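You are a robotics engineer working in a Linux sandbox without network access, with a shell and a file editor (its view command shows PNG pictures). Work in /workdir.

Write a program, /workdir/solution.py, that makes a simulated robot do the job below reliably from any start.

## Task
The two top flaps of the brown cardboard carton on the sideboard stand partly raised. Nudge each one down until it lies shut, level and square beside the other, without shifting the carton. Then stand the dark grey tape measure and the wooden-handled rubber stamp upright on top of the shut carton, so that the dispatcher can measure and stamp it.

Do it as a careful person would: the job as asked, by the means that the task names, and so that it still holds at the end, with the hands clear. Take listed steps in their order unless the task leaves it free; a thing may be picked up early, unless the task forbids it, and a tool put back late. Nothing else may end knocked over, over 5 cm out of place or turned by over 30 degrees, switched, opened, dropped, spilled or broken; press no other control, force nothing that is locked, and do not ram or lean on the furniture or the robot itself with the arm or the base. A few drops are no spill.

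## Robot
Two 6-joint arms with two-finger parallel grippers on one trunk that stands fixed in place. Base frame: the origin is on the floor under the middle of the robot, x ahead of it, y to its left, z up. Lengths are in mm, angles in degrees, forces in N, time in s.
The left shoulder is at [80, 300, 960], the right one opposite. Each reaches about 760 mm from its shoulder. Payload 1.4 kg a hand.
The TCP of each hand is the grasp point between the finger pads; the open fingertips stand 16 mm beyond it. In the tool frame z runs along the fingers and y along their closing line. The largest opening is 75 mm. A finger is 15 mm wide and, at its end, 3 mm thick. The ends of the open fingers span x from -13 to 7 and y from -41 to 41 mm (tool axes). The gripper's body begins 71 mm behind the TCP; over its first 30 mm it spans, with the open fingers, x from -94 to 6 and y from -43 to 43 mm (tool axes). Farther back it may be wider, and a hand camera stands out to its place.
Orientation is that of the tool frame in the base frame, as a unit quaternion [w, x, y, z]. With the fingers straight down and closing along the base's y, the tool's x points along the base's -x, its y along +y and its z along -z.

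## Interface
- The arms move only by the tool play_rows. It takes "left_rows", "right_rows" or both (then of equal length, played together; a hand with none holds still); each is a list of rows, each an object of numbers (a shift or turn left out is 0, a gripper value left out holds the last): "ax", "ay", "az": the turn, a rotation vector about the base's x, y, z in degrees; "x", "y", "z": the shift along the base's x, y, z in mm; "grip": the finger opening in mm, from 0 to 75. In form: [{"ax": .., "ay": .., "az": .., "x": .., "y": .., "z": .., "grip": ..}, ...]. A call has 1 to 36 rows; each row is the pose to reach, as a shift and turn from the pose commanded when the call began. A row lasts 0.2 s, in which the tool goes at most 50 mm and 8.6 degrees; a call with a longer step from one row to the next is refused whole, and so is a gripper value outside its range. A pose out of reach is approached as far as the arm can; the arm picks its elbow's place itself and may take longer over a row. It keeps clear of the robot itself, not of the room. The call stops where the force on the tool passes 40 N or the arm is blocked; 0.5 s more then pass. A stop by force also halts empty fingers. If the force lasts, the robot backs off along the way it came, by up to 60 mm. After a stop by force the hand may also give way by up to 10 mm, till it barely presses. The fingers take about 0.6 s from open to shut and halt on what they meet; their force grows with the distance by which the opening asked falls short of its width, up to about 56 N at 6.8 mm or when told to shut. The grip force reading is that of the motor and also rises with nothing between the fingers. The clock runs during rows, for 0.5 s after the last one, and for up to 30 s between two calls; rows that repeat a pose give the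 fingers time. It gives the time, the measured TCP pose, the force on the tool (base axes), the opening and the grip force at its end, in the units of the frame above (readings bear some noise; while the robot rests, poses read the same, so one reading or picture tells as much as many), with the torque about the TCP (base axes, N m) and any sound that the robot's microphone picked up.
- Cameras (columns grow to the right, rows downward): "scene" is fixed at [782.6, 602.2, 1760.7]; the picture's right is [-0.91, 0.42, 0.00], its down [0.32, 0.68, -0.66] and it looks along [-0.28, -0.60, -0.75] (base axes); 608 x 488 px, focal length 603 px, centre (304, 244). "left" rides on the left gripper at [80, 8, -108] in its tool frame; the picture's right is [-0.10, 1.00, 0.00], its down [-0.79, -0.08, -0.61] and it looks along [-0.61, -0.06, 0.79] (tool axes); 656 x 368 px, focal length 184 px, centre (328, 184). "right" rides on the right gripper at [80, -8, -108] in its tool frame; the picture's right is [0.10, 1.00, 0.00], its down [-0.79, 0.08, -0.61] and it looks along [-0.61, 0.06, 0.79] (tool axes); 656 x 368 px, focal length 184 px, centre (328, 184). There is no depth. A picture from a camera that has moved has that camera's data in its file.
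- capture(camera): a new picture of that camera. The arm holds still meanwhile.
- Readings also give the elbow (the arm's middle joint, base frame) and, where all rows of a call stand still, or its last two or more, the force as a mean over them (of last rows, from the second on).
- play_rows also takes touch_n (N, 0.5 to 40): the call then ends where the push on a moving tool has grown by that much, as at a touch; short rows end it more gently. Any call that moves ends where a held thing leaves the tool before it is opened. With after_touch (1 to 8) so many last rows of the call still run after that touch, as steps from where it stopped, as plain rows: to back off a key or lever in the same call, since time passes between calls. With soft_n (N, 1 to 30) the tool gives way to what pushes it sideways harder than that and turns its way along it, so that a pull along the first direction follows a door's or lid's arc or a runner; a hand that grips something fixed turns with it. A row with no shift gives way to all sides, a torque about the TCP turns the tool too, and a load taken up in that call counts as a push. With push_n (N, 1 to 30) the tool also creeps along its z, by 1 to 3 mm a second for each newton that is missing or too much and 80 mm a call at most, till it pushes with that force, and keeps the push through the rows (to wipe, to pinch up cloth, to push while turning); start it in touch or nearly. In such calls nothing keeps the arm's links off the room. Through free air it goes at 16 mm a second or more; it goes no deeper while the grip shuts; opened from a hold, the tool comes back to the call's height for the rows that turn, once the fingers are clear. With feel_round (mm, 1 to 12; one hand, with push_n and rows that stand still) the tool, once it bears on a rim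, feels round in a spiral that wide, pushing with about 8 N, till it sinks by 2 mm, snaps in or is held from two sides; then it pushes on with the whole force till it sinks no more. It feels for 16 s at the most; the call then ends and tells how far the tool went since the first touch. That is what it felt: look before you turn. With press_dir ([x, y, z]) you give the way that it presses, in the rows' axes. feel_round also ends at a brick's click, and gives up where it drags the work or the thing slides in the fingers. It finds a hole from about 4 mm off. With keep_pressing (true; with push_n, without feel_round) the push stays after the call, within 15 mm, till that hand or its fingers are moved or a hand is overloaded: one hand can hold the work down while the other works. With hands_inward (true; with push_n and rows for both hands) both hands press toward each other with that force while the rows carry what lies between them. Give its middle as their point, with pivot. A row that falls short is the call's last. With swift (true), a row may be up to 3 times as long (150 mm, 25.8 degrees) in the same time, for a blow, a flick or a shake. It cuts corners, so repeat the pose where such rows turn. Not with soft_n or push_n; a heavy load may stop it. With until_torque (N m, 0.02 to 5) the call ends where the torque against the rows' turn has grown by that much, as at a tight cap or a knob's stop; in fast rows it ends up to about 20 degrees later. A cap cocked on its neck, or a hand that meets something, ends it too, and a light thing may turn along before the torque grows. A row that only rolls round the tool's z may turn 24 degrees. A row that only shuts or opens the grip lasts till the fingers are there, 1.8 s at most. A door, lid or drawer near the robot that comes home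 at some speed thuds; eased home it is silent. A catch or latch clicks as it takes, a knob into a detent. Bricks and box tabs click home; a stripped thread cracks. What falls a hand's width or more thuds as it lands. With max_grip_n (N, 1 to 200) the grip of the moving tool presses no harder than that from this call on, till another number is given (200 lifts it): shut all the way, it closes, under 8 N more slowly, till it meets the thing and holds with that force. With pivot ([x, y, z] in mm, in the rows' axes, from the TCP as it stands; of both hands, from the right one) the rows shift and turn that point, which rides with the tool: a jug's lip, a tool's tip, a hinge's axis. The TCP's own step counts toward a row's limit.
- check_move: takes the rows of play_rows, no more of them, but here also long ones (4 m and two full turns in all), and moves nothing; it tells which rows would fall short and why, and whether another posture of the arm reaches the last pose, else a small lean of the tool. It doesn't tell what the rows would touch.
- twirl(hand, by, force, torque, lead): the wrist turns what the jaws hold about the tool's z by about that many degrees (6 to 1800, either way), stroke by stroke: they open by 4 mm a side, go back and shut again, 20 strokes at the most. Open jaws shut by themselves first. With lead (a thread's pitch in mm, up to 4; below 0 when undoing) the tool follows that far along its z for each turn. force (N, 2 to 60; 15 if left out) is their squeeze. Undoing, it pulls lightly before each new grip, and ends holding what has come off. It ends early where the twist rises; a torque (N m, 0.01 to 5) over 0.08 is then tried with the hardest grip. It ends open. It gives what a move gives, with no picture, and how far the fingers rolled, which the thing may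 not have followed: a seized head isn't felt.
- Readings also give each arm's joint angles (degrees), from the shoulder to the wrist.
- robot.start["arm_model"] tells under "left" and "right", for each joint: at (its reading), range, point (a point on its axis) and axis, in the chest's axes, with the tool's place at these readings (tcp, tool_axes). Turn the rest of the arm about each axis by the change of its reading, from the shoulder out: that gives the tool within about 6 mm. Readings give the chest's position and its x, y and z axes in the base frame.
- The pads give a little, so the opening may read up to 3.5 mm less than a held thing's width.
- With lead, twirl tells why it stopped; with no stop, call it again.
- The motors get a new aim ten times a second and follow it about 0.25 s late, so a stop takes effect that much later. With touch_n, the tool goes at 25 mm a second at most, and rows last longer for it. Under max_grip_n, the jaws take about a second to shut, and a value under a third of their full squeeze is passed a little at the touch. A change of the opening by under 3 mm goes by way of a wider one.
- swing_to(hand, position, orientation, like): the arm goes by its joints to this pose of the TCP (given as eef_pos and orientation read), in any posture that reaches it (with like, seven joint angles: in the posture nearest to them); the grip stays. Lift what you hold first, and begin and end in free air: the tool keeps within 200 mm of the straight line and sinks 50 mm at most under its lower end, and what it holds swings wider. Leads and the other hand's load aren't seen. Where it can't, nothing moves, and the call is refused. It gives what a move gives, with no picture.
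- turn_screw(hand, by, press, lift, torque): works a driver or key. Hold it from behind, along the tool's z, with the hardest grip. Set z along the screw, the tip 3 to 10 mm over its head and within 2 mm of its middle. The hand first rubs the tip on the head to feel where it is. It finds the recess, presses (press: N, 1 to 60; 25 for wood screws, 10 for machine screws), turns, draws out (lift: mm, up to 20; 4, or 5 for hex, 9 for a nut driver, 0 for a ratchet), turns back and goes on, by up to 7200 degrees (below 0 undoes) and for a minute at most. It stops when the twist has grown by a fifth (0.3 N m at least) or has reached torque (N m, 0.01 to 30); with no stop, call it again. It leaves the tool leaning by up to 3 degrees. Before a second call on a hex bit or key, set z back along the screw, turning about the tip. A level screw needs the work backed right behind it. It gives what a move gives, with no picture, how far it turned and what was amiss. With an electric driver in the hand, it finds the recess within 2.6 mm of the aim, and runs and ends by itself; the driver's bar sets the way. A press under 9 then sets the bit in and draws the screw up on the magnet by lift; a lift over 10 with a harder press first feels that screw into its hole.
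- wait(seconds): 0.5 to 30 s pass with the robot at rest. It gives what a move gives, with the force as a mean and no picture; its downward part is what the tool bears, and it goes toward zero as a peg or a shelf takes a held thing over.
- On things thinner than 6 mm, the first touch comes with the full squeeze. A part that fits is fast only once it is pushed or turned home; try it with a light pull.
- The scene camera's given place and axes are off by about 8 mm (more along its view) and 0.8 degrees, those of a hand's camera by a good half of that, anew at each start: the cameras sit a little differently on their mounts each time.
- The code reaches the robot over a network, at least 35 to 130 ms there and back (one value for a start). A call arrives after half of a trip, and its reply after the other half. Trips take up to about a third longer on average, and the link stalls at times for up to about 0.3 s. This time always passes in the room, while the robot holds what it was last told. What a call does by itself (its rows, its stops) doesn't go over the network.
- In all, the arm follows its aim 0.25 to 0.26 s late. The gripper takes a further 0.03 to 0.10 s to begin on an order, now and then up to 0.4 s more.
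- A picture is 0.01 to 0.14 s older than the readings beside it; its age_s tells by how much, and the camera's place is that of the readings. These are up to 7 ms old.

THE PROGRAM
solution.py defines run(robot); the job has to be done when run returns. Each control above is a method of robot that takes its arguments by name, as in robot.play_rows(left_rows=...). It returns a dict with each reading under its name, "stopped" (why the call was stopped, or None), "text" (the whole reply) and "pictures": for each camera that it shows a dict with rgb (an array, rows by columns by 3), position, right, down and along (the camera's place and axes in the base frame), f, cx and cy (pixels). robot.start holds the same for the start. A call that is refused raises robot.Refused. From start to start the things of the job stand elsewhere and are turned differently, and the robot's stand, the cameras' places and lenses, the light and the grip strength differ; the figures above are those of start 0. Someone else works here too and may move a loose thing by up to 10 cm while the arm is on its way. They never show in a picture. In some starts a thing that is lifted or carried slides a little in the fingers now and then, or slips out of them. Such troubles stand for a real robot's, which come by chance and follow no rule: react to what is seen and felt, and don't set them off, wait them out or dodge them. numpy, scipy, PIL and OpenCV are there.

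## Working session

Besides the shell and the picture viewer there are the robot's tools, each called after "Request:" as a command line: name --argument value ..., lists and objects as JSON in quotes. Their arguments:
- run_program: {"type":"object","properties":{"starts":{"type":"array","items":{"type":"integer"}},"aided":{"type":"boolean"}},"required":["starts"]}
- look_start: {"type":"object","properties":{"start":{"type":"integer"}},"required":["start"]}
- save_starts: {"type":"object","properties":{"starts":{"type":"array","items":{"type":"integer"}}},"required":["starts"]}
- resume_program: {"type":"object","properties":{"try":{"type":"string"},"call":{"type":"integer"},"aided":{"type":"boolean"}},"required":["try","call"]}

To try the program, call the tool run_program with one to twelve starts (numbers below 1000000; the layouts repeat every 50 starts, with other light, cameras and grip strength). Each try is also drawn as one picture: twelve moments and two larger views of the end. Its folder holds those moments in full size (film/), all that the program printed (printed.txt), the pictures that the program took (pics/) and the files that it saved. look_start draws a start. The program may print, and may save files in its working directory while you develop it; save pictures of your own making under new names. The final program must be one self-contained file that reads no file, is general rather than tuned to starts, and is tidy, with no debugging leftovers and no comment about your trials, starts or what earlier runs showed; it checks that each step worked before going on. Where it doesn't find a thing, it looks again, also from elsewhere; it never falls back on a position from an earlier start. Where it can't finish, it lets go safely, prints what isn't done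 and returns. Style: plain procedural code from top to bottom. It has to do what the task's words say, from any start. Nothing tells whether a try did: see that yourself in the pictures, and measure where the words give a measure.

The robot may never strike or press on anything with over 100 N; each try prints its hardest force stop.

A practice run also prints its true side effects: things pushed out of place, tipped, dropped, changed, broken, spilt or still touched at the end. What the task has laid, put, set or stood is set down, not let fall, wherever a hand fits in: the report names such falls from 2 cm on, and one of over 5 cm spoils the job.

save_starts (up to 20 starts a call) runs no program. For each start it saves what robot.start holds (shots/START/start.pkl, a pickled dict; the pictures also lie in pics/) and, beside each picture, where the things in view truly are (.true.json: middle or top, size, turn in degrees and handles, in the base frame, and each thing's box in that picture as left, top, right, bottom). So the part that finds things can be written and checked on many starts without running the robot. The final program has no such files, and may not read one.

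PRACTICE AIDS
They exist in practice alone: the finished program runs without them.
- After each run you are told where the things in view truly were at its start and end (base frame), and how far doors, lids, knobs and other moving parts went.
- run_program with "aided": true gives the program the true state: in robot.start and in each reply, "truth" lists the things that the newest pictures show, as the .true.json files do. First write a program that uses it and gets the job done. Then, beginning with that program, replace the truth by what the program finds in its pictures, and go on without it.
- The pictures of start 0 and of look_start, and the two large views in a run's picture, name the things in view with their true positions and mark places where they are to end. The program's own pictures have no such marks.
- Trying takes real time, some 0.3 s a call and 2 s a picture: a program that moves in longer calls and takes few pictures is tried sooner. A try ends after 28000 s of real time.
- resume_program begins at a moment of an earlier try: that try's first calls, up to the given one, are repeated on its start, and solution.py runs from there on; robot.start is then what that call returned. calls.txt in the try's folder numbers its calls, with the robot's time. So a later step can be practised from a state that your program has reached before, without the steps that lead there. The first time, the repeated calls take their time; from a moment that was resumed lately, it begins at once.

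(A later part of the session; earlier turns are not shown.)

```bash
cd /workdir && cat src/b_vision.py
```

```text
# ---------------------------------------------------------------- vision

def project(view, points):
    local = (points - view["eye"]) @ view["axes"].T
    return view["centre"] + view["f"] * local[..., :2] / np.maximum(local[..., 2:], 1.0)


def depth_of(view, points):
    return (points - view["eye"]) @ view["axes"][2]


def rays(view, pixels):
    flat = (pixels - view["centre"]) / view["f"]
    return np.concatenate([flat, np.ones_like(flat[..., :1])], -1) @ view["axes"]


def sample(image, pixels):
    """Interpolated image values; zero outside the picture."""
    spots = np.clip(pixels, -9, 9999).astype(np.float32).reshape(-1, pixels.shape[-2], 2)
    values = [cv2.remap(image, spots[i:i + 30000], None, cv2.INTER_LINEAR) for i in range(0, len(spots), 30000)]
    return np.concatenate(values).reshape(pixels.shape[:-1] + image.shape[2:])


def read_pose(reading, hand):
    w, x, y, z = reading[hand + "_orientation"]
    return np.array(reading[hand + "_eef_pos"], float), Rotation.from_quat([x, y, z, w]).as_matrix()


def free_of_robot(view, camera, reading):
    """1 where the picture shows the room and 0 where it shows an arm."""
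    free = np.ones(view["rgb"].shape[:2], np.float32)
    for hand in SIDE:
        position, axes = read_pose(reading, hand)
        y = reading[hand + "_opening"] / 2
        if hand == camera:
            finger = np.array([(5, y - 2, 19), (5, y + 6, 19), (-14, y - 2, 3), (8, y + 27, -55), (8, y + 28, -70),
                               (8, y, -75), (-66, y - 2, -62)])
            body = np.array([(x, b * 50, z) for x, z in ((7, -56), (-70, -60), (7, -120)) for b in (1, -1)])
            for part in (finger, finger * [1, -1, 1], body):
                outline = cv2.convexHull(project(view, position + part @ axes.T).round().astype(np.int32))
                cv2.fillConvexPoly(free, outline, 0)
            continue
        centres, radii = arm_balls(hand, inverse(hand, position, axes), hand_balls(hand, 2 * y))
        for pixel, depth, radius in zip(project(view, centres), depth_of(view, centres), radii):
            if depth > 100:
                cv2.circle(free, (int(pixel[0]), int(pixel[1])), int((radius + 16) * view["f"] / depth), 0, -1)
    return free


def plumb(view):
    """The small turn of a camera that makes the room's straight lines upright, level and square."""
    lines = cv2.createLineSegmentDetector().detect(cv2.cvtColor(view["rgb"], cv2.COLOR_RGB2GRAY))[0]
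    turn = np.zeros(3)
    if lines is None:
        return turn
    lines = lines.reshape(-1, 2, 2)
    size = length(lines[:, 0] - lines[:, 1])
    worth = np.minimum(size, 120) / 40 * (size > 14) * (sample(view["free"], lines).min(1) > 0.99)
    normals = np.cross(rays(view, lines[:, 0]), rays(view, lines[:, 1]))
    normals /= length(normals)[:, None]
    for tolerance in (5, 4, 3, 2, 1.5, 1, 1, 0.7, 0.7, 0.7):
        turned = normals @ rot(turn).T
        direction = np.eye(3)[abs(turned).argmin(1)]
        miss, slope = np.degrees((turned * direction).sum(1)), np.cross(turned, direction)
        weighted = slope.T * worth / (1 + (miss / tolerance) ** 2) ** 2
        turn -= np.linalg.solve(weighted @ slope + np.eye(3) / 16, weighted @ miss + turn / 16)
    return turn


def turn_view(view, turn):
    view["eye"] = view["pivot"] + turn @ (view["eye"] - view["pivot"])
    view["axes"] = view["axes"] @ turn.T


def shift_view(view, shift):
    view["eye"], view["pivot"] = view["eye"] + shift, view["pivot"] + shift


def box_depth(view, boxes, grow):
    """For each pixel, the depth at which its ray enters a box (very far where it meets none)."""
    rows, columns = view["free"].shape
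    sight = rays(view, np.dstack(np.meshgrid(np.arange(0, columns, 2) + 0.5, np.arange(0, rows, 2) + 0.5)))
    depth = np.full(sight.shape[:2], 1e4)
    for middle, axes, half in boxes:
        origin, way = (view["eye"] - middle) @ axes, sight @ axes + 1e-9
        a, b = (-half - grow - origin) / way, (half + grow - origin) / way
        near, far = np.minimum(a, b).max(-1), np.maximum(a, b).min(-1)
        depth = np.where((near < far) & (near > 0), np.minimum(near, depth), depth)
    return cv2.resize(depth.astype(np.float32), (columns, rows), interpolation=cv2.INTER_NEAREST)


def make_view(camera, reading, carton):
    """A picture with its camera, and its brightness and two hues relative to the sideboard's top."""
    picture = reading["pictures"][camera]
    view = {"rgb": np.ascontiguousarray(picture["rgb"], np.uint8), "eye": np.array(picture["position"], float),
            "axes": np.array([picture["right"], picture["down"], picture["along"]], float),
            "f": picture["f"], "centre": np.array([picture["cx"], picture["cy"]]) - 0.5}
    view["free"] = free_of_robot(view, camera, reading)
    view["pivot"] = view["eye"]
    if camera in SIDE:
        view["pivot"] = read_pose(reading, camera)[0]
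        view["skew"] = rot(plumb(view))
        turn_view(view, view["skew"])
    red, green, blue = cv2.split(np.log(cv2.GaussianBlur(view["rgb"].astype(np.float32), (0, 0), 0.7) + 8))
    colour = np.dstack([(red + green + blue) / 3, red - green, green - blue])
    bare = view["free"] if carton is None else view["free"] * (box_depth(view, carton_boxes(carton), 15) > 9e3)
    pixels = project(view, np.stack(grid(np.arange(440.0, 790, 10), np.arange(-450.0, 450, 10), TABLE), -1))
    top = sample(colour, pixels)[sample(bare, pixels) > 0.99]
    if len(top) < 60:
        top = colour[view["free"] > 0][::50]
    view["colour"] = colour - np.median(top, 0)
    return view


def ramp(value, low, high):
    return np.clip((value - low) / (high - low), 0, 1)


def likeness(view, name):
    """How much each pixel looks like dark grey plastic (tape measure) or else like wood or card."""
    light, red, yellow = cv2.split(view["colour"])
    if name == TAPE:
        return ramp(-light - 2 * np.minimum(red + yellow, 0), 0.4, 0.75) * ramp(red + yellow, 0.33, 0.23)
    return ramp(red + yellow, 0.12, 0.24) * (yellow > 0.08) * (yellow < 0.55) * (red > 0.02) * (red < 0.42)


def carton_outline(view, corners):
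    """Points on the carton's visible edges, each as two corners and a share between them."""
    rows = []
    for a, b in CARTON_EDGES + [(a, b) for a, b in FLAP_ENDS if corners[b, 2] - corners[a, 2] > 7]:
        count = int(length(corners[a] - corners[b]) / 7)
        rows += [(a, b, (k + 0.5) / count) for k in range(count)]
    a, b, share = (np.array(column) for column in zip(*rows))
    sight = corners[a] + share[:, None] * (corners[b] - corners[a]) - view["eye"]
    shown = sight @ view["axes"][2] > 20
    for origin, i, j in CARTON_FACES:
        u, v = corners[i] - corners[origin], corners[j] - corners[origin]
        normal = np.cross(u, v)
        reach = (corners[origin] - view["eye"]) @ normal / (sight @ normal + 1e-9)
        hit = view["eye"] + reach[:, None] * sight - corners[origin]
        inside = (abs(hit @ u / (u @ u) - 0.5) < 0.5) & (abs(hit @ v / (v @ v) - 0.5) < 0.5)
        shown &= ~(inside & (reach > 0) & (reach < 0.995))
    return a[shown], b[shown], share[shown]


def thing_outline(view, name, points):
    """Points round a thing's silhouette, in the same form as those of the carton."""
    pixels = project(view, points).astype(np.float32)
    starts = np.cumsum([0] + [len(part) for part in PARTS[name]])
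    hulls = [i + cv2.convexHull(pixels[i:j], returnPoints=False).ravel() for i, j in zip(starts, starts[1:])]
    rows = []
    for hull in hulls:
        after = np.roll(hull, -1)
        run = np.r_[0, np.cumsum(length(pixels[after] - pixels[hull]))]
        place = np.interp(np.arange(0, run[-1], max(1.5, run[-1] / 70)), run, np.arange(len(run)))
        for k, share in zip(place.astype(int) % len(hull), place % 1):
            spot = (pixels[hull[k]] + share * (pixels[after[k]] - pixels[hull[k]])).tolist()
            if all(other is hull or cv2.pointPolygonTest(pixels[other], spot, True) < -0.5 for other in hulls):
                rows.append((hull[k], after[k], share))
    return [np.array(column) for column in zip(*rows)] if rows else [np.zeros(0)] * 3


def fit_edges(view, model, outline, guess, spread, ranges, turn_spread, judge):
    """Draw a model's outline onto the picture's edges.

    The camera may turn a little too. judge(inside, outside) tells, from the pixels on an edge's two sides,
    how far it counts and whether it is in view. The fit's match is the share of the outline that lies
    on edges, and its support is by how many points these outnumber the others.
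    """
    prior = np.r_[guess, 0.0, 0.0, 0.0]
    state, stiffness = prior.copy(), np.r_[spread, [turn_spread] * 3] ** -2.0

    def points(values):
        return (model(values[:-3]) - view["pivot"]) @ rot(values[-3:]) + view["pivot"]

    def trace(values, a, b, share):
        corners = points(values)
        return project(view, corners[a] + share[:, None] * (corners[b] - corners[a]))

    for reach in ranges:
        a, b, share = outline(points(state))
        if len(a) < 10:
            return Fit(prior[:-3], np.zeros(3), 0.0, 0.0)
        pixels = trace(state, a, b, share)
        tangent = trace(state, a, b, share + 0.01) - pixels
        tangent = (tangent / (length(tangent)[:, None] + 1e-9))[:, None]
        normal = tangent[..., ::-1] * [1, -1]
        offsets = np.arange(-reach, reach + 0.01, 0.25)
        line = pixels[:, None] + offsets[:, None] * normal
        step = sum(sample(view["colour"], line + k * tangent + normal)
                   - sample(view["colour"], line + k * tangent - normal) for k in (-1.5, 0, 1.5))
        edge = length(step * [1, 1.5, 1.5]) / 3
        peak = np.pad(edge[:, 1:-1] * (edge[:, 1:-1] >= np.maximum(edge[:, 2:], edge[:, :-2])), ((0, 0), (1, 1)))
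        strength = peak ** 2 / (peak ** 2 + 0.07 ** 2)
        strength *= judge(line - 2 * normal, line + 2 * normal)[0]
        best = np.argmax(strength * np.exp(-0.85 * (offsets / reach) ** 2), 1)
        shown = judge(pixels - 2 * normal[:, 0], pixels + 2 * normal[:, 0])[1]
        miss, weight = offsets[best], strength[np.arange(len(best)), best] * shown
        slope = np.stack([((trace(state + e, a, b, share) - pixels) * normal[:, 0]).sum(1) / 0.1
                          for e in 0.1 * np.eye(len(state))], 1)
        change = np.zeros(len(state))
        for _ in range(6):
            weighted = slope.T * weight / (1 + ((miss - slope @ change) / (0.35 * reach)) ** 2) ** 2 / 2
            change = np.linalg.solve(weighted @ slope + np.diag(stiffness),
                                     weighted @ miss + (prior - state) * stiffness)
        state += change
    hits = (weight * np.exp(-0.25 * (miss - slope @ change) ** 2)).sum()
    return Fit(state[:-3], state[-3:], hits / (0.8 * shown.sum() + 0.2 * len(a)), 2 * hits - shown.sum())


def best_of(fits):
    return max(fits, key=lambda fit: fit.match)


def fit_carton(view, guess, spread, turn_spread=0.4, ranges=(12, 9, 6, 4, 3, 3)):
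    def judge(inside, outside):
        shown = sample(view["free"], inside) * sample(view["free"], outside) > 0.99
        return shown, shown

    return fit_edges(view, carton_corners, lambda corners: carton_outline(view, corners), guess, spread, ranges,
                     turn_spread, judge)


def rims(view, spots, points, shares):
    """For a convex body put at each spot: pixels on its outline, their outward normals and their weights."""
    pixels = project(view, spots[:, None] + points).astype(np.float32)
    angles = np.arange(14, dtype=np.float32) * np.pi / 7
    rim = np.take_along_axis(pixels, (pixels @ np.stack([np.cos(angles), np.sin(angles)])).argmax(1)[..., None], 1)
    side = np.roll(rim, -1, 1) - rim
    pixels = np.concatenate([rim + share * side for share in shares], 1)
    side = np.tile(side, (1, len(shares), 1))
    size = length(side) + 1e-6
    return pixels, side[..., ::-1] * [1, -1] / size[..., None], size / size.sum(1, keepdims=True)


def fit_flaps(view, carton, spread, turn_spread=0.4):
    """Fit the carton with each flap shut and raised by several angles, and keep the fit with most support."""
    for flap in (4, 5):
        fits = []
        for angle in (0, 12, 24, 36, 55):
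            guess = np.array(carton, float)
            guess[flap] = angle
            fit = fit_carton(view, guess, np.r_[spread, np.where(guess[4:] > SHUT_ANGLE, 10, 0.01)], turn_spread)
            if angle == 0 or fit.pose[flap] > SHUT_ANGLE:
                fits.append(fit)
        best = max(fits, key=lambda fit: fit.support)
        carton = best.pose
    return best


def search_carton(view, flaps, turn_spread=0.4):
    """Look for the carton all over the sideboard."""
    card = (cv2.GaussianBlur(likeness(view, "carton"), (0, 0), 3) - 0.5) * view["free"]
    spots = np.stack(grid(np.arange(350.0, 830, 15), np.arange(-300.0, 301, 15), TABLE), -1)
    guesses = []
    for yaw in range(0, 180, 10):
        rim, out, weight = rims(view, spots, carton_corners(np.r_[0, 0, 0, yaw, flaps]), (0.1, 0.3, 0.5, 0.7, 0.9))
        score = ((sample(card, rim - 6 * out) - sample(card, rim + 6 * out)) * weight).sum(1)
        guesses.append((score.max(), [*spots[score.argmax()], yaw, *flaps]))
    fits = [fit_carton(view, guess, [50, 50, 6, 20, 8, 8], turn_spread, (14, 12, 9, 6, 4, 3))
            for _, guess in sorted(guesses, reverse=True)[:4]]
    return fit_flaps(view, best_of(fits).pose, [50, 50, 6, 20], turn_spread)


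def thing_maps(view, name, carton):
    """The maps by which a thing is told from its ground. Against the carton, the stamp's colour tells nothing."""
    light, red, yellow = cv2.split(view["colour"])
    like, depth = likeness(view, name), box_depth(view, carton_boxes(carton), 4)
    level = (red + yellow) / 0.13 if name == STAMP else (-light - 1.5 * (red + yellow)) / 0.3
    vague = (depth < 9e3) * like * (name == STAMP)
    return np.dstack([like, level, vague, depth * (view["free"] > 0)]).astype(np.float32)


def judge_rim(maps, depth, inside, outside):
    """How much pairs of pixels look like the rim of a thing at that depth, and whether it would show there."""
    inner, outer = sample(maps, inside), sample(maps, outside)
    shown = (np.minimum(inner[..., 3], outer[..., 3]) > depth - 30) & (depth > 60)
    contrast = np.maximum(ramp(inner[..., 1] - outer[..., 1], 0.2, 1.2), 0.5 * outer[..., 2])
    return (0.15 + 0.85 * inner[..., 0]) * contrast * shown, shown


def fit_thing(view, name, maps, guess):
    depth = max(depth_of(view, np.array(guess[:3]) + 35 * UP), 50)
    reach = np.clip(8 * view["f"] / depth, 4, 10)
    return fit_edges(view, lambda values: thing_points(name, values), lambda points: thing_outline(view, name, points),
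                     guess, [12, 12, 5, 20, 1, 1], (reach, reach, 0.7 * reach, 3, 3), 0.01,
                     lambda inside, outside: judge_rim(maps, depth, inside, outside))


def search_thing(view, name, carton, spots, expected=None):
    """Fit a thing at the likeliest of the spots for each yaw, then nearer and farther, and keep the best fit.

    Of fits that are about as good, the one closest to the expected pose wins.
    """
    def merit(fit):
        return fit.match - (0 if expected is None else min(0.004 * length(fit.pose[:3] - expected[:3]), 0.12))

    maps, guesses = thing_maps(view, name, carton), [] if expected is None else [expected]
    for yaw in range(0, 180, 15):
        score = 0.0
        for part in PARTS[name][:2]:
            rim, out, weight = rims(view, spots, part @ rot(yaw * UP).T, (0.25, 0.75))
            depth = depth_of(view, spots + part.mean(0))[:, None]
            out *= 5 * view["f"] / np.maximum(depth, 50)[..., None]
            likely, shown = judge_rim(maps, depth, rim - out, rim + out)
            score += ((likely + 0.3 * ~shown) * weight).sum(1)
        guesses.append([*spots[score.argmax()], yaw, 0, 0])
    best = max((fit_thing(view, name, maps, guess) for guess in guesses), key=merit)
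    ends = best.pose[:3] + np.outer([0, 70], thing_axes(best.pose)[:, 2])
    guesses = [best.pose + np.r_[farther * way / length(way), yaw, 0, 0]
               for way in ends - view["eye"] for farther in (-18, 9) for yaw in (-12, 12)]
    return max([best] + [fit_thing(view, name, maps, guess) for guess in guesses], key=merit)


def spots_near(point, reach, step, heights=(-8.0, 0.0, 8.0)):
    offsets = np.arange(-reach, reach + 1.0, step)
    return point[:3] + np.stack(grid(offsets, offsets, heights), -1)


def table_spots(carton):
    """Places on the sideboard, beside the carton, that an arm can reach."""
    spots = np.stack(grid(np.arange(310.0, 820, 9), np.arange(-560.0, 561, 9), TABLE), -1)
    reach = np.minimum(*(length(spots - arm_base(hand)) for hand in SIDE))
    return spots[(reach < 770) & (gaps(spots + 40 * UP, 0, carton_boxes(carton)[:1]) > 5)]
```

```bash
cd /workdir && cat src/c_motion.py
```

```text
# ---------------------------------------------------------------- motion

def pose_of(rig, hand):
    return read_pose(rig["reading"], hand)


def true_pose(rig, hand):
    """The hand's pose as its camera last showed it to differ from the readings."""
    (position, axes), (shift, skew) = pose_of(rig, hand), rig["error"][hand]
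    return position + shift, skew @ axes


def as_read(rig, hand, position, axes):
    """What the readings would be with the hand truly at this pose."""
    shift, skew = rig["error"][hand]
    return position - shift, skew.T @ axes


def opening_of(rig, hand):
    return rig["reading"][hand + "_opening"]


def other_hand(hand):
    return "left" if hand == "right" else "right"


def obstacles(rig, hand, without=None):
    """Boxes round the carton (the first three), the things and the other hand."""
    boxes = [] if rig["carton"] is None else carton_boxes(rig["carton"])
    for name, thing in rig["things"].items():
        if name != without:
            boxes += thing_boxes(name, thing)
    position, axes = pose_of(rig, other_hand(hand))
    return boxes + [(position - 95 * axes[:, 2], axes, np.array([90.0, 55.0, 105.0]))]


def play(rig, hand, positions, axes, stride):
    """Follow finely spaced poses at up to stride mm a row, easing in and out. False if that was stopped."""
    turns = length(rotvec(axes[1:] @ np.swapaxes(axes[:-1], 1, 2)))
    effort = np.r_[0, np.cumsum(np.maximum(length(np.diff(positions, axis=0)) / stride, turns / 6.5) + 1e-6)]
    count = int(effort[-1]) + 2
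    pace = np.minimum(np.minimum(np.arange(count), np.arange(count)[::-1]) + 1, 2)
    picks = np.interp(np.cumsum(pace) / pace.sum() * effort[-1], effort, np.arange(len(effort))).round().astype(int)
    for first in range(0, count, 36):
        origin, frame = rig["aim"][hand]
        part = picks[first:first + 36]
        values = np.hstack([positions[part] - origin, rotvec(axes[part] @ frame.T)])
        rows = [dict(zip(("x", "y", "z", "ax", "ay", "az"), row)) for row in values.tolist()]
        rig["reading"] = rig["robot"].play_rows(**{hand + "_rows": rows})
        rig["aim"][hand] = positions[part[-1]], axes[part[-1]]
        if rig["reading"]["stopped"] or length(pose_of(rig, hand)[0] - positions[part[-1]]) > 50:
            rig["aim"][hand] = pose_of(rig, hand)
            return False
    return True


def within_reach(hand, position, axes):
    """The pose itself, or else with the fingers leant outward as little as the arm needs to get there."""
    across = rot(bearing(hand, position) * UP)[:, 1]
    leant = rot(-np.arange(0.0, 25.0)[:, None] * across) @ axes
    return position, leant[np.argmax(np.minimum(joint_room(inverse(hand, position, leant)), 0))]


def slide(rig, hand, position, axes, stride=14.0):
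    """Move the commanded pose along a straight line."""
    (origin, frame), (position, axes) = rig["aim"][hand], within_reach(hand, position, axes)
    share = np.linspace(0, 1, 201)[:, None]
    return play(rig, hand, origin + share * (position - origin), rot(share * rotvec(axes @ frame.T)) @ frame, stride)


def trim(rig, hand, position, axes, tolerance):
    """Bring the measured pose to a pose close by, commanding as far beyond it as the soft joints trail."""
    for _ in range(3):
        at, frame = pose_of(rig, hand)
        miss, twist = position - at, rotvec(within_reach(hand, position, axes)[1] @ frame.T)
        if length(miss) < tolerance and length(twist) < tolerance:
            break
        aim, aim_axes = rig["aim"][hand]
        if not slide(rig, hand, position + np.clip(aim + 0.8 * miss - position, -12, 12), rot(0.6 * twist) @ aim_axes):
            return False
    return length(pose_of(rig, hand)[0] - position) < tolerance + 6


def shortfall(gap, run):
    """By how much paths come nearer to things than they should, given how near their two ends are."""
    need = np.minimum(gap[:, :1] + 0.3 * run, gap[:, -1:] + 0.3 * (run[:, -1:] - run))
    return np.maximum(np.minimum(need - 2, 35) - gap, 0).max(1)


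def travel(rig, hand, goal, load=None):
    """Go to joint angles by the shortest of a family of arcs that keeps clear. load: name and tool points."""
    start = inverse(hand, *rig["aim"][hand])
    if abs(goal - start).max() < 0.5:
        return True
    balls, offset = hand_balls(hand, opening_of(rig, hand)), rig["error"][hand][0]
    if load:
        balls, offset = np.vstack([balls, np.c_[load[1], np.full(len(load[1]), 4.0)]]), offset - SAG * UP
    boxes = obstacles(rig, hand, load[0] if load else None)
    lift, fold, begin, end = grid([0, 6, 12, 18, 26, 36], [0, 12, 25, 40], [0, 0.25], [1, 0.75])

    def arcs(count, k):
        share = np.linspace(0, 1, count)
        done = ramp(share, begin[k, None], end[k, None])[..., None]
        bulge = lift[k, None] * [0, -1, 0, 0.6, 0, 0] + fold[k, None] * [0, -1, 1, 0, 0, 0]
        joints = start + (3 - 2 * done) * done ** 2 * (goal - start) + np.sin(np.pi * share)[:, None] * bulge[:, None]
        return np.clip(joints, np.minimum(JOINT_LOW, start), np.maximum(JOINT_HIGH, start))

    centres, radii = arm_balls(hand, arcs(40, np.arange(len(lift))).reshape(-1, 6), balls)
    centres = centres.reshape(len(lift), 40, -1, 3) + offset
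    run = np.cumsum(length(np.diff(centres, axis=1, prepend=centres[:, :1])).max(-1), 1)
    gap = gaps(centres, radii, boxes).min(-1)
    over_clutter = gaps(centres, radii, []).min(-1) - 70
    best = np.argmin(shortfall(gap, run) + 0.3 * shortfall(over_clutter, run) + 0.01 * run[:, -1])
    if gap[best].min() < min(gap[best, 0] - 4, 0):
        return False
    return play(rig, hand, *forward(hand, arcs(800, np.array([best]))[0])[:2], 28.0 if load else 40.0)


def raise_hand(rig, hand, by):
    """Go up without turning, drawing back toward the shoulder where the reach needs it."""
    position, axes = rig["aim"][hand]
    inward = -rot(bearing(hand, position) * UP)[:, 0]
    goals = position + by * UP + np.arange(0.0, 0.6 * by, 3)[:, None] * inward
    reached = joint_room(inverse(hand, goals, axes)) >= 0
    return slide(rig, hand, goals[np.argmax(reached) if reached.any() else -1], axes, 20.0)


def lower_to_rest(rig, hand, axes, lowest, stride):
    """Step straight down till the hand has twice failed to follow. False if it meets nothing."""
    stalled = 0
    while stalled < 2:
        before = pose_of(rig, hand)[0][2]
        if before < lowest or not slide(rig, hand, rig["aim"][hand][0] - 5 * UP, axes, stride):
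            return False
        stalled = stalled + 1 if before - pose_of(rig, hand)[0][2] < 1.7 else 0
    return True


def move_fingers(rig, hand, opening, force=40):
    rows = [{"grip": float(opening)}] * 2
    rig["reading"] = rig["robot"].play_rows(**{hand + "_rows": rows}, max_grip_n=force)
    return opening_of(rig, hand)


def open_fingers(rig, hand, opening):
    for _ in range(3):
        if abs(opening_of(rig, hand) - opening) > 4:
            move_fingers(rig, hand, opening)


def park(rig, hand):
    """Draw the arm back to where it hides the least of the work from the scene camera."""
    swing, lean = grid(SIDE[hand] * np.arange(0.0, 61, 15), [-12.0, -30.0])
    joints = np.stack(np.broadcast_arrays(swing, lean, 68 - lean, 75.0, 90.0, 0.0), -1)
    centres, radii = arm_balls(hand, joints, hand_balls(hand, WIDE))
    eye = np.array(rig["robot"].start["pictures"]["scene"]["position"])
    sight = np.stack(grid(np.arange(400.0, 760, 50), np.arange(-400.0, 401, 50), TABLE + 50), -1) - eye
    aside = length(np.cross((centres - eye)[:, :, None], sight / length(sight)[:, None]))
    hidden = (aside < radii[:, None] + 15).any(1).sum(1)
    crowding = np.maximum(60 - gaps(centres, radii, obstacles(rig, hand)[:-1]).min(1), 0)
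    return travel(rig, hand, joints[np.argmin(hidden + crowding + 0.02 * abs(swing) - 0.02 * lean)])
```

```bash
cd /workdir && cat src/d_job.py
```

```text
# ---------------------------------------------------------------- looking

def look(rig, camera):
    """A new view, corrected for where the camera truly is. A hand's camera tells that by the carton."""
    pictures = rig["robot"].capture(camera=camera)["pictures"]
    carton = rig["carton"]
    view = make_view(camera, {**rig["reading"], "pictures": pictures}, carton)
    if camera == "scene":
        view.update(rig["scene"])
    elif rig["surveyed"]:
        shift = rig["error"][camera][0] * [0.5, 0.5, 1.0]
        fit = best_of(fit_carton(view, carton - np.r_[shift + up * UP, 0, 0, 0], [3, 3, 6, 0.5, 0.5, 0.5],
                                 ranges=(18, 14, 9, 6, 4, 3, 3)) for up in (0, -10, 10))
        view["sees_carton"] = fit.match > CARTON_MATCH and length(carton[:2] - fit.pose[:2]) < 25
        shift = carton[:3] - fit.pose[:3] if view["sees_carton"] else shift
        rig["error"][camera] = shift, view["skew"]
        shift_view(view, shift)
    return view


def lookout(rig, hand, heading):
    """Take a hand camera's view over the sideboard."""
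    position = arm_base(hand) + rot(SIDE[hand] * 5 * UP) @ [245.0, 0.0, 165.0]
    travel(rig, hand, inverse(hand, *within_reach(hand, position, attitude(-SIDE[hand] * heading, 33.0))))
    return look(rig, hand)


def survey(rig):
    """Find the carton with all three cameras, and the two things as far as the scene camera shows them."""
    scene = make_view("scene", rig["reading"], None)
    seen = search_carton(scene, [30.0, 30.0])
    if seen.match > CARTON_MATCH:
        rig["carton"] = np.r_[seen.pose[:2], TABLE, seen.pose[3:]]
    poses = []
    for hand in SIDE:
        low = TABLE + 100 - pose_of(rig, hand)[0][2]
        if low > 0:
            raise_hand(rig, hand, low)
        view = lookout(rig, hand, 10.0)
        if rig["carton"] is None:
            fit = search_carton(view, [30.0, 30.0])
        else:
            fit = fit_carton(view, rig["carton"], [12, 12, 5, 0.7, 2, 2], ranges=(14, 12, 9, 6, 4, 3, 3))
        if fit.match > CARTON_MATCH:
            poses.append(fit.pose)
            rig["carton"] = np.r_[np.mean(poses, 0)[:2], TABLE, fit.pose[3:]]
    if rig["carton"] is None:
        return False
    seen = best_of([seen, fit_flaps(scene, rig["carton"], [30, 30, 6, 3])])
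    if seen.match > CARTON_MATCH:
        rig["carton"][3:] = seen.pose[3:]
        turn_view(scene, rot(seen.turn))
        shift_view(scene, rig["carton"][:3] - seen.pose[:3])
        rig["scene"] = {key: scene[key] for key in ("eye", "pivot", "axes")}
    for name in PARTS:
        fit = search_thing(scene, name, rig["carton"], table_spots(rig["carton"]))
        if fit.match > THING_MATCH[name]:
            rig["things"][name] = fit.pose
    rig["surveyed"] = True
    return True


def check_carton(rig):
    """Bring the carton and its flaps up to date by the scene camera. True unless it is seen to have moved."""
    before, view = rig["carton"], look(rig, "scene")
    fit = fit_flaps(view, before, [6, 6, 0.1, 2], 0.01)
    if fit.match < CARTON_MATCH + 0.15:
        other = search_carton(view, before[4:], 0.01)
        fit = other if other.match > fit.match + 0.1 and other.support > fit.support else fit
    if fit.match < CARTON_MATCH:
        return True
    carton = np.r_[fit.pose[:2], TABLE, fit.pose[3:]]
    if abs(wrap(carton[3] - before[3])) > 90:
        carton = np.r_[carton[:3], carton[3] + 180, carton[5], carton[4]]
    stayed = length(carton[:2] - before[:2]) < 10 and abs(wrap(carton[3] - before[3])) < 4
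    rig["carton"] = np.r_[(before if stayed else carton)[:4], carton[4:]]
    return stayed


def find_near(rig, camera, name, reach):
    """Find a thing within reach of where it was."""
    view, expected = look(rig, camera), rig["things"][name]
    fit = search_thing(view, name, rig["carton"], spots_near(expected, reach, max(4.0, reach / 16)), expected)
    if fit.match > THING_MATCH[name]:
        rig["things"][name] = fit.pose
    return fit.match > THING_MATCH[name]


def find_anew(rig, name):
    """Look for a thing on the sideboard and on the carton, with one camera after the other."""
    rig["things"].pop(name, None)
    top = on_carton(rig["carton"], *grid(np.arange(-135.0, 136, 9), np.arange(-90.0, 91, 9), CARTON_HEIGHT))
    spots = np.vstack([table_spots(rig["carton"]), top])
    for camera, heading in (("scene", 0), ("right", 10), ("left", 10), ("right", 40), ("left", 40)):
        view = look(rig, camera) if camera == "scene" else lookout(rig, camera, heading)
        fit = search_thing(view, name, rig["carton"], spots)
        if fit.match > THING_MATCH[name]:
            rig["things"][name] = fit.pose
            return True
    return False


# ---------------------------------------------------------------- the flaps

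def plan_nudge(rig, flap):
    """The hand, and its poses above the flap and with its lower fingertip on the shut flap."""
    carton, side = rig["carton"], 1 if flap == 4 else -1
    slope = np.radians(np.clip(carton[flap], 0, 60))
    lever = 0.66 * FLAP * np.cos(slope)
    rise = FLAP * np.sin(slope) + 22
    along, veer, tilt, roll, ease = grid(np.arange(-110.0, 111, 22), [-30, -15, 0, 15, 30], np.arange(36.0, 85, 4),
                                         [-95, -75, -55, 55, 75, 95], [0, 8, 16])
    tips = on_carton(carton, along, side * (HALF_WIDTH - lever), CARTON_HEIGHT)
    finger = np.stack(np.broadcast_arrays(0.0, -np.sign(roll) * (WIDE / 2 + 3), 16.0), -1)[..., None]
    shut, half_shut = carton.copy(), carton.copy()
    shut[flap], half_shut[flap] = 0, carton[flap] / 2
    plans = []
    for hand in SIDE:
        heading, things = bearing(hand, tips) + veer, obstacles(rig, hand)[3:]
        low_axes, high_axes = attitude(heading, tilt, roll), attitude(heading, tilt + ease, roll)
        low, high = tips - (low_axes @ finger)[..., 0], tips + rise * UP - (high_axes @ finger)[..., 0]
        low_joints, high_joints = inverse(hand, low, low_axes), inverse(hand, high, high_axes)
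        room = np.minimum(joint_room(low_joints), joint_room(high_joints))
        for sign in (-1, 1):
            k = np.flatnonzero((room > 1) & (np.sign(roll) == sign))
            if not len(k):
                continue
            balls = hand_balls(hand, WIDE)
            rest = balls[(balls[:, 1] * sign > 0) | (balls[:, 2] < -50)]
            above = clearance(hand, high_joints[k], balls, carton_boxes(carton) + things)
            midway = clearance(hand, 0.75 * low_joints[k] + 0.25 * high_joints[k], rest, carton_boxes(half_shut))
            below = clearance(hand, low_joints[k], rest, carton_boxes(shut) + things)
            cost = (np.maximum(18 - above, 0) + 0.5 * np.maximum(15 - midway, 0) + np.maximum(20 - below, 0)
                    + 0.3 * np.maximum(10 - room[k], 0) + 0.1 * ease[k] + 0.03 * abs(along[k]) + 0.03 * tilt[k]
                    + 0.02 * abs(veer[k]))
            best = k[np.argmin(cost)]
            plans.append((cost.min(), hand, (high[best], high_axes[best]), (low[best], low_axes[best])))
    return min(plans, key=lambda plan: plan[0])[1:] if plans else None


def nudge_flap(rig, flap):
    """Press a flap down with one fingertip and ease it home."""
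    plan = plan_nudge(rig, flap)
    if plan is None:
        return
    hand, high, (low, axes) = plan
    open_fingers(rig, hand, WIDE)
    if travel(rig, hand, inverse(hand, *high)) and trim(rig, hand, *high, 8.0) and check_carton(rig):
        look(rig, hand)
        low = as_read(rig, hand, low, axes)[0]
        if slide(rig, hand, low + 16 * UP, axes, 8.0) and lower_to_rest(rig, hand, axes, low[2] - 25, 1.2):
            rig["carton"][flap] = 0.0
        slide(rig, hand, *high, 20.0)
    park(rig, hand)


def open_flaps(rig):
    """The flaps that are not shut, the one nearer to the robot first."""
    hinges = carton_corners(rig["carton"])[[2, 8], 0]
    return [flap for flap in 4 + np.argsort(hinges) if rig["carton"][flap] > SHUT_ANGLE]


def shut_flaps(rig):
    for _ in range(7):
        if not open_flaps(rig):
            break
        nudge_flap(rig, open_flaps(rig)[0])
        check_carton(rig)
    return not open_flaps(rig)


# ---------------------------------------------------------------- the two things

def stands_on_carton(rig, name):
    thing = rig["things"].get(name)
    if thing is None:
        return False
    along, across, height = (thing[:3] - rig["carton"][:3]) @ rot(rig["carton"][3] * UP)
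    return (abs(along) < HALF_LENGTH - 20 and abs(across) < HALF_WIDTH - 20 and abs(height - CARTON_HEIGHT) < 25
            and thing_axes(thing)[2, 2] > 0.95)


def tightness(gap):
    """What it costs to pass something by this gap."""
    return 0.3 * np.maximum(22 - gap, 0) ** 2 + 1e3 * (gap < 2)


def plan_places(rig, hand, name, height):
    """For each tilt in TILTS: the cost, foot and heading of the best place for a thing on the carton."""
    along, across = grid(np.arange(-96.0, 97, 12), np.arange(-55.0, 56, 11))
    spots = on_carton(rig["carton"], along, across, CARTON_HEIGHT)
    cost = 0.02 * (np.maximum(abs(along) - 70, 0) ** 2 + np.maximum(abs(across) - 35, 0) ** 2)
    other = TAPE if name == STAMP else STAMP
    if stands_on_carton(rig, other):
        apart = length(spots - rig["things"][other][:3])
        cost += 0.2 * np.maximum(115 - apart, 0) + 1e3 * (apart < 80)
    else:
        reach = length(spots - arm_base(other_hand(hand)))
        left_over = np.where(length(spots[:, None] - spots) > 110, reach, 1e3).min(1)
        cost += 0.06 * (left_over - reach.min()) + 0.3 * np.maximum(left_over - 600, 0) - 0.02 * (reach - reach.max())
    spot, veer = grid(np.arange(len(spots)), np.arange(-45.0, 46, 15))
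    heading = bearing(hand, spots[spot]) + veer
    balls, boxes = hand_balls(hand, 60.0), obstacles(rig, hand, name)
    places = []
    for tilt in TILTS:
        axes = attitude(heading, tilt)
        joints = inverse(hand, spots[spot] + height * UP, axes)
        room = np.minimum(joint_room(joints), joint_room(inverse(hand, spots[spot] + (height + 25) * UP, axes)))
        total = np.where(room > 0, cost[spot] + 0.03 * abs(veer) + 0.3 * np.maximum(10 - room, 0), 1e4)
        k = np.flatnonzero(room > 0)
        if len(k):
            total[k] += 0.5 * tightness(clearance(hand, joints[k], balls, boxes))
        best = np.argmin(total)
        places.append((total[best], spots[spot[best]], heading[best]))
    return places


def place_costs(places, tilt):
    """What each place costs a hand that took the thing with this tilt: any other tilt leans the thing."""
    lean = abs(TILTS - np.asarray(tilt)[..., None])
    return np.array([place[0] for place in places]) + 0.7 * lean + 0.1 * lean ** 2 + 1e3 * (lean > 18)


def plan_grasp(rig, name, earlier):
    """The best way to take a thing. It is direct if it serves to stand the thing on the carton."""
    thing = rig["things"][name]
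    plans = []
    for hand in SIDE:
        radial = bearing(hand, thing[:3])
        veers = np.r_[np.arange(-88.0, 89, 4), wrap(thing[3] - radial, 180)]
        veer, tilt, height = grid(veers, TILTS, GRASP_HEIGHTS[name])
        positions, axes = thing[:3] + height[:, None] * UP, attitude(radial + veer, tilt)
        joints = inverse(hand, positions, axes)
        room = np.minimum(joint_room(joints), joint_room(inverse(hand, positions + 20 * UP, axes)))
        k = np.flatnonzero(room > 0)
        if not len(k):
            continue
        heading, tilt, height = radial + veer[k], tilt[k], height[k]
        askew = abs(wrap(heading - thing[3], 180)) * (name == TAPE)
        width = 32 * np.cos(np.radians(askew)) + 62 * np.sin(np.radians(askew))
        onward = place_costs(plan_places(rig, hand, name, GRASP_HEIGHTS[name][0]), tilt).min(1)
        direct = (askew < 13) & (onward < 500)
        common = 0.5 * np.maximum(10 - room[k], 0) + 0.002 * veer[k] ** 2 + 0.05 * abs(tilt - 48)
        common += np.where(direct, onward + 0.5 * askew + 0.5 * (height - GRASP_HEIGHTS[name][0]),
                           60 + 40 * rig["turns"][name] + 0.4 * askew - 0.5 * height)
        if earlier:
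            common += 12 if hand != earlier["hand"] else np.minimum(0.2 * abs(wrap(heading - earlier["heading"])), 12)
        for opening in OPENINGS:
            gap = clearance(hand, joints[k], hand_balls(hand, opening), obstacles(rig, hand, name))
            slack = (opening - width) / 2
            cost = common + tightness(gap) + 0.2 * np.maximum(15 - slack, 0) ** 2 + 1e3 * (slack < 2)
            best = np.argmin(cost)
            plans.append({"cost": cost[best], "hand": hand, "heading": heading[best], "height": height[best],
                          "axes": axes[k[best]], "opening": opening, "direct": direct[best]})
    return min((plan for plan in plans if plan["cost"] < 1e3), key=lambda plan: plan["cost"], default=None)


def stand_off(rig, hand, position, axes, back, up, without=None):
    """A pose in reach and clear of everything, about so far behind and above a grasp."""
    radial, ahead = rot(bearing(hand, position) * UP), axes[:, 2] * [1, 1, 0] / length(axes[:2, 2])
    higher, farther, inward, lean = grid(up * np.arange(0.0, 1.1, 0.25), [-back / 2, 0, 20, 40], [0, 20, 40],
                                         np.arange(0.0, 21, 4))
    positions = (position + (up + higher)[:, None] * UP - (back + farther)[:, None] * ahead
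                 - inward[:, None] * radial[:, 0] * (without is None))
    leant = rot(-lean[:, None] * radial[:, 1]) @ axes
    joints = inverse(hand, positions, leant)
    gap = clearance(hand, joints, hand_balls(hand, opening_of(rig, hand)), obstacles(rig, hand, without))
    positions, leant = as_read(rig, hand, positions, leant)
    beyond = np.maximum(-joint_room(inverse(hand, positions, leant)), 0)
    best = np.argmin(0.3 * higher + 0.2 * abs(farther) + 0.25 * inward + lean + tightness(gap - 5) + 200 * beyond)
    return positions[best], leant[best]


def approach(rig, name):
    """Bring the open fingers round a thing, looking again at each stage. Gives the plan, or None."""
    plan = None
    for _ in range(4):
        earlier, plan = plan, plan_grasp(rig, name, plan)
        if plan is None:
            return None
        hand, axes = plan["hand"], plan["axes"]
        park(rig, other_hand(hand))
        viewpoint = stand_off(rig, hand, rig["things"][name][:3] + 50 * UP, axes, 80, 62)
        at, frame = rig["aim"][hand]
        if earlier and length(at - viewpoint[0]) < 45 and length(rotvec(viewpoint[1] @ frame.T)) < 20:
            break
        if not (travel(rig, hand, inverse(hand, *viewpoint)) and find_near(rig, hand, name, 120.0)):
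            return None
    open_fingers(rig, hand, plan["opening"])
    above = stand_off(rig, hand, rig["things"][name][:3] + plan["height"] * UP, axes, 20, 42, name)
    for stage in ("above", "round"):
        foot = rig["things"][name][:3]
        pose = above if stage == "above" else as_read(rig, hand, foot + (plan["height"] + 3) * UP, axes)
        arrived = slide(rig, hand, *pose) and trim(rig, hand, *pose, 5.0)
        if not (arrived and find_near(rig, hand, name, 20.0) and length(rig["things"][name][:3] - foot) < 25):
            slide(rig, hand, *above)
            slide(rig, hand, *viewpoint)
            return None
    trim(rig, hand, *as_read(rig, hand, rig["things"][name][:3] + plan["height"] * UP, axes), 3.5)
    return plan


def holds(rig, hand):
    return opening_of(rig, hand) > 10


def let_go(rig, plan, name, hold):
    """Open the fingers and draw them back off the thing, to where the camera sees it."""
    hand = plan["hand"]
    position, axes = true_pose(rig, hand)
    turned = axes @ hold[1]
    rig["things"][name] = np.r_[position + axes @ hold[0], np.degrees(np.arctan2(turned[1, 0], turned[0, 0])), 0, 0]
    open_fingers(rig, hand, np.clip(opening_of(rig, hand) + 22, 52, WIDE))
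    slide(rig, hand, *stand_off(rig, hand, position, axes, 25, 38, name), 12.0)
    slide(rig, hand, *stand_off(rig, hand, position, axes, 80, 62), 25.0)


def set_down(rig, hand, position, axes):
    """From well above, lower what the hand holds till it rests, with the hand near that pose."""
    position, axes = as_read(rig, hand, position, axes)
    miss = position - pose_of(rig, hand)[0]
    if length(miss[:2]) > 6 and not slide(rig, hand, rig["aim"][hand][0] + miss * [1, 1, 0], axes):
        return False
    height = pose_of(rig, hand)[0][2] - position[2]
    if height > 20 and not slide(rig, hand, rig["aim"][hand][0] - (height - 16) * UP, axes, 6.0):
        return False
    return holds(rig, hand) and lower_to_rest(rig, hand, axes, position[2] - 30, 3.0) and holds(rig, hand)


def turn_in_place(rig, plan, name, hold, frame):
    """Set the thing down close by, turned and placed so that the next grasp is easy."""
    hand, thing = plan["hand"], rig["things"][name]
    dx, dy, turn = grid(np.arange(-45.0, 46, 15), np.arange(-60.0, 61, 15), np.arange(-90.0, 91, 6))
    feet = thing[:3] + np.stack([dx, dy, 0 * dx], -1)
    axes = rot(turn[:, None] * UP) @ frame
    boxes = obstacles(rig, hand, name)
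    cost = 0.15 * np.hypot(dx, dy) + 0.05 * abs(turn) + 1e3 * (feet[:, 0] < min(thing[0], 520))
    for share, opening in ((0.35, 35.0), (0.7, 35.0), (1.0, 60.0)):
        between = rot(share * turn[:, None] * UP) @ frame
        joints = inverse(hand, thing[:3] + share * (feet - thing[:3]) - between @ hold[0] + 10 * UP, between)
        cost += tightness(clearance(hand, joints, hand_balls(hand, opening), boxes))
        cost += 3 * np.maximum(-joint_room(joints), 0)
    cost += tightness(gaps(feet + 70 * UP, 38, boxes))
    veer = wrap(thing[3] + turn - bearing(hand, feet), 180) * (name == TAPE)
    joints = inverse(hand, feet + plan["height"] * UP, attitude(bearing(hand, feet) + veer, 57.0))
    cost += (0.3 * abs(veer) + 2 * np.maximum(8 - joint_room(joints), 0)
             + tightness(clearance(hand, joints, hand_balls(hand, WIDE), boxes) - 5))
    best = np.argmin(cost)
    position = feet[best] - axes[best] @ hold[0]
    return (slide(rig, hand, *as_read(rig, hand, position + (20 + SAG) * UP, axes[best]))
            and set_down(rig, hand, position, axes[best]))


def carry_to_carton(rig, plan, name, hold, frame):
    hand = plan["hand"]
    tilt, heading = np.degrees([np.arccos(-frame[2, 2]), np.arctan2(frame[1, 2], frame[0, 2])])
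    load = name, np.vstack([part[::3] for part in PARTS[name]]) @ hold[1].T + hold[0]
    for _ in range(3):
        places = plan_places(rig, hand, name, plan["height"])
        best = np.argmin(place_costs(places, tilt))
        _, foot, way = places[best]
        axes = attitude(way, tilt if abs(TILTS[best] - tilt) < 2 else TILTS[best]) @ attitude(heading, tilt).T @ frame
        position = foot - axes @ hold[0]
        over = within_reach(hand, *as_read(rig, hand, position + (35 + SAG) * UP, axes))
        if not (travel(rig, hand, inverse(hand, *over), load) and holds(rig, hand)):
            return False
        if look(rig, hand)["sees_carton"] or check_carton(rig):
            return set_down(rig, hand, position, axes)
    return False


def move_thing(rig, plan, name):
    """Take the thing between the fingers to the carton, or else to where it is easier to take. False if lost."""
    hand = plan["hand"]
    width = move_fingers(rig, hand, 0.0)
    (position, frame), thing = true_pose(rig, hand), rig["things"][name]
    if name == TAPE and width < 36:
        thing[3] = np.degrees(np.arctan2(frame[1, 2], frame[0, 2]))
    hold = (thing[:3] - position) @ frame * [1, 0, 1], frame.T @ thing_axes(thing)
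    direct = plan["direct"] and width < 38
    rig["turns"][name] += not direct
    aim, axes = rig["aim"][hand]
    done = (holds(rig, hand) and slide(rig, hand, aim + (25 + SAG) * UP, axes) and holds(rig, hand)
            and (carry_to_carton if direct else turn_in_place)(rig, plan, name, hold, frame))
    if not done and holds(rig, hand):
        lower_to_rest(rig, hand, rig["aim"][hand][1], TABLE + 20, 3.0)
    let_go(rig, plan, name, hold)
    return done


def stand_on_carton(rig, name):
    for _ in range(7):
        if stands_on_carton(rig, name):
            break
        plan = approach(rig, name) if name in rig["things"] else None
        if plan and move_thing(rig, plan, name) and find_near(rig, plan["hand"], name, 40.0):
            continue
        for hand in SIDE:
            park(rig, hand)
        check_carton(rig)
        find_anew(rig, name)


def run(robot):
    rig = {"robot": robot, "reading": robot.start, "carton": None, "things": {}, "scene": {}, "surveyed": False,
           "aim": {hand: read_pose(robot.start, hand) for hand in SIDE},
           "error": {hand: (np.zeros(3), np.eye(3)) for hand in SIDE}, "turns": {name: 0 for name in PARTS}}
    if not survey(rig):
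        print("Not done: the carton was not found.")
        return
    if not shut_flaps(rig):
        print("Not done: a flap is not shut.")
        return
    for name in (TAPE, STAMP):
        stand_on_carton(rig, name)
        for hand in SIDE:
            park(rig, hand)
    check_carton(rig)
    print([(find_near(rig, "scene", name, 20.0), stands_on_carton(rig, name)) for name in PARTS], open_flaps(rig))
```

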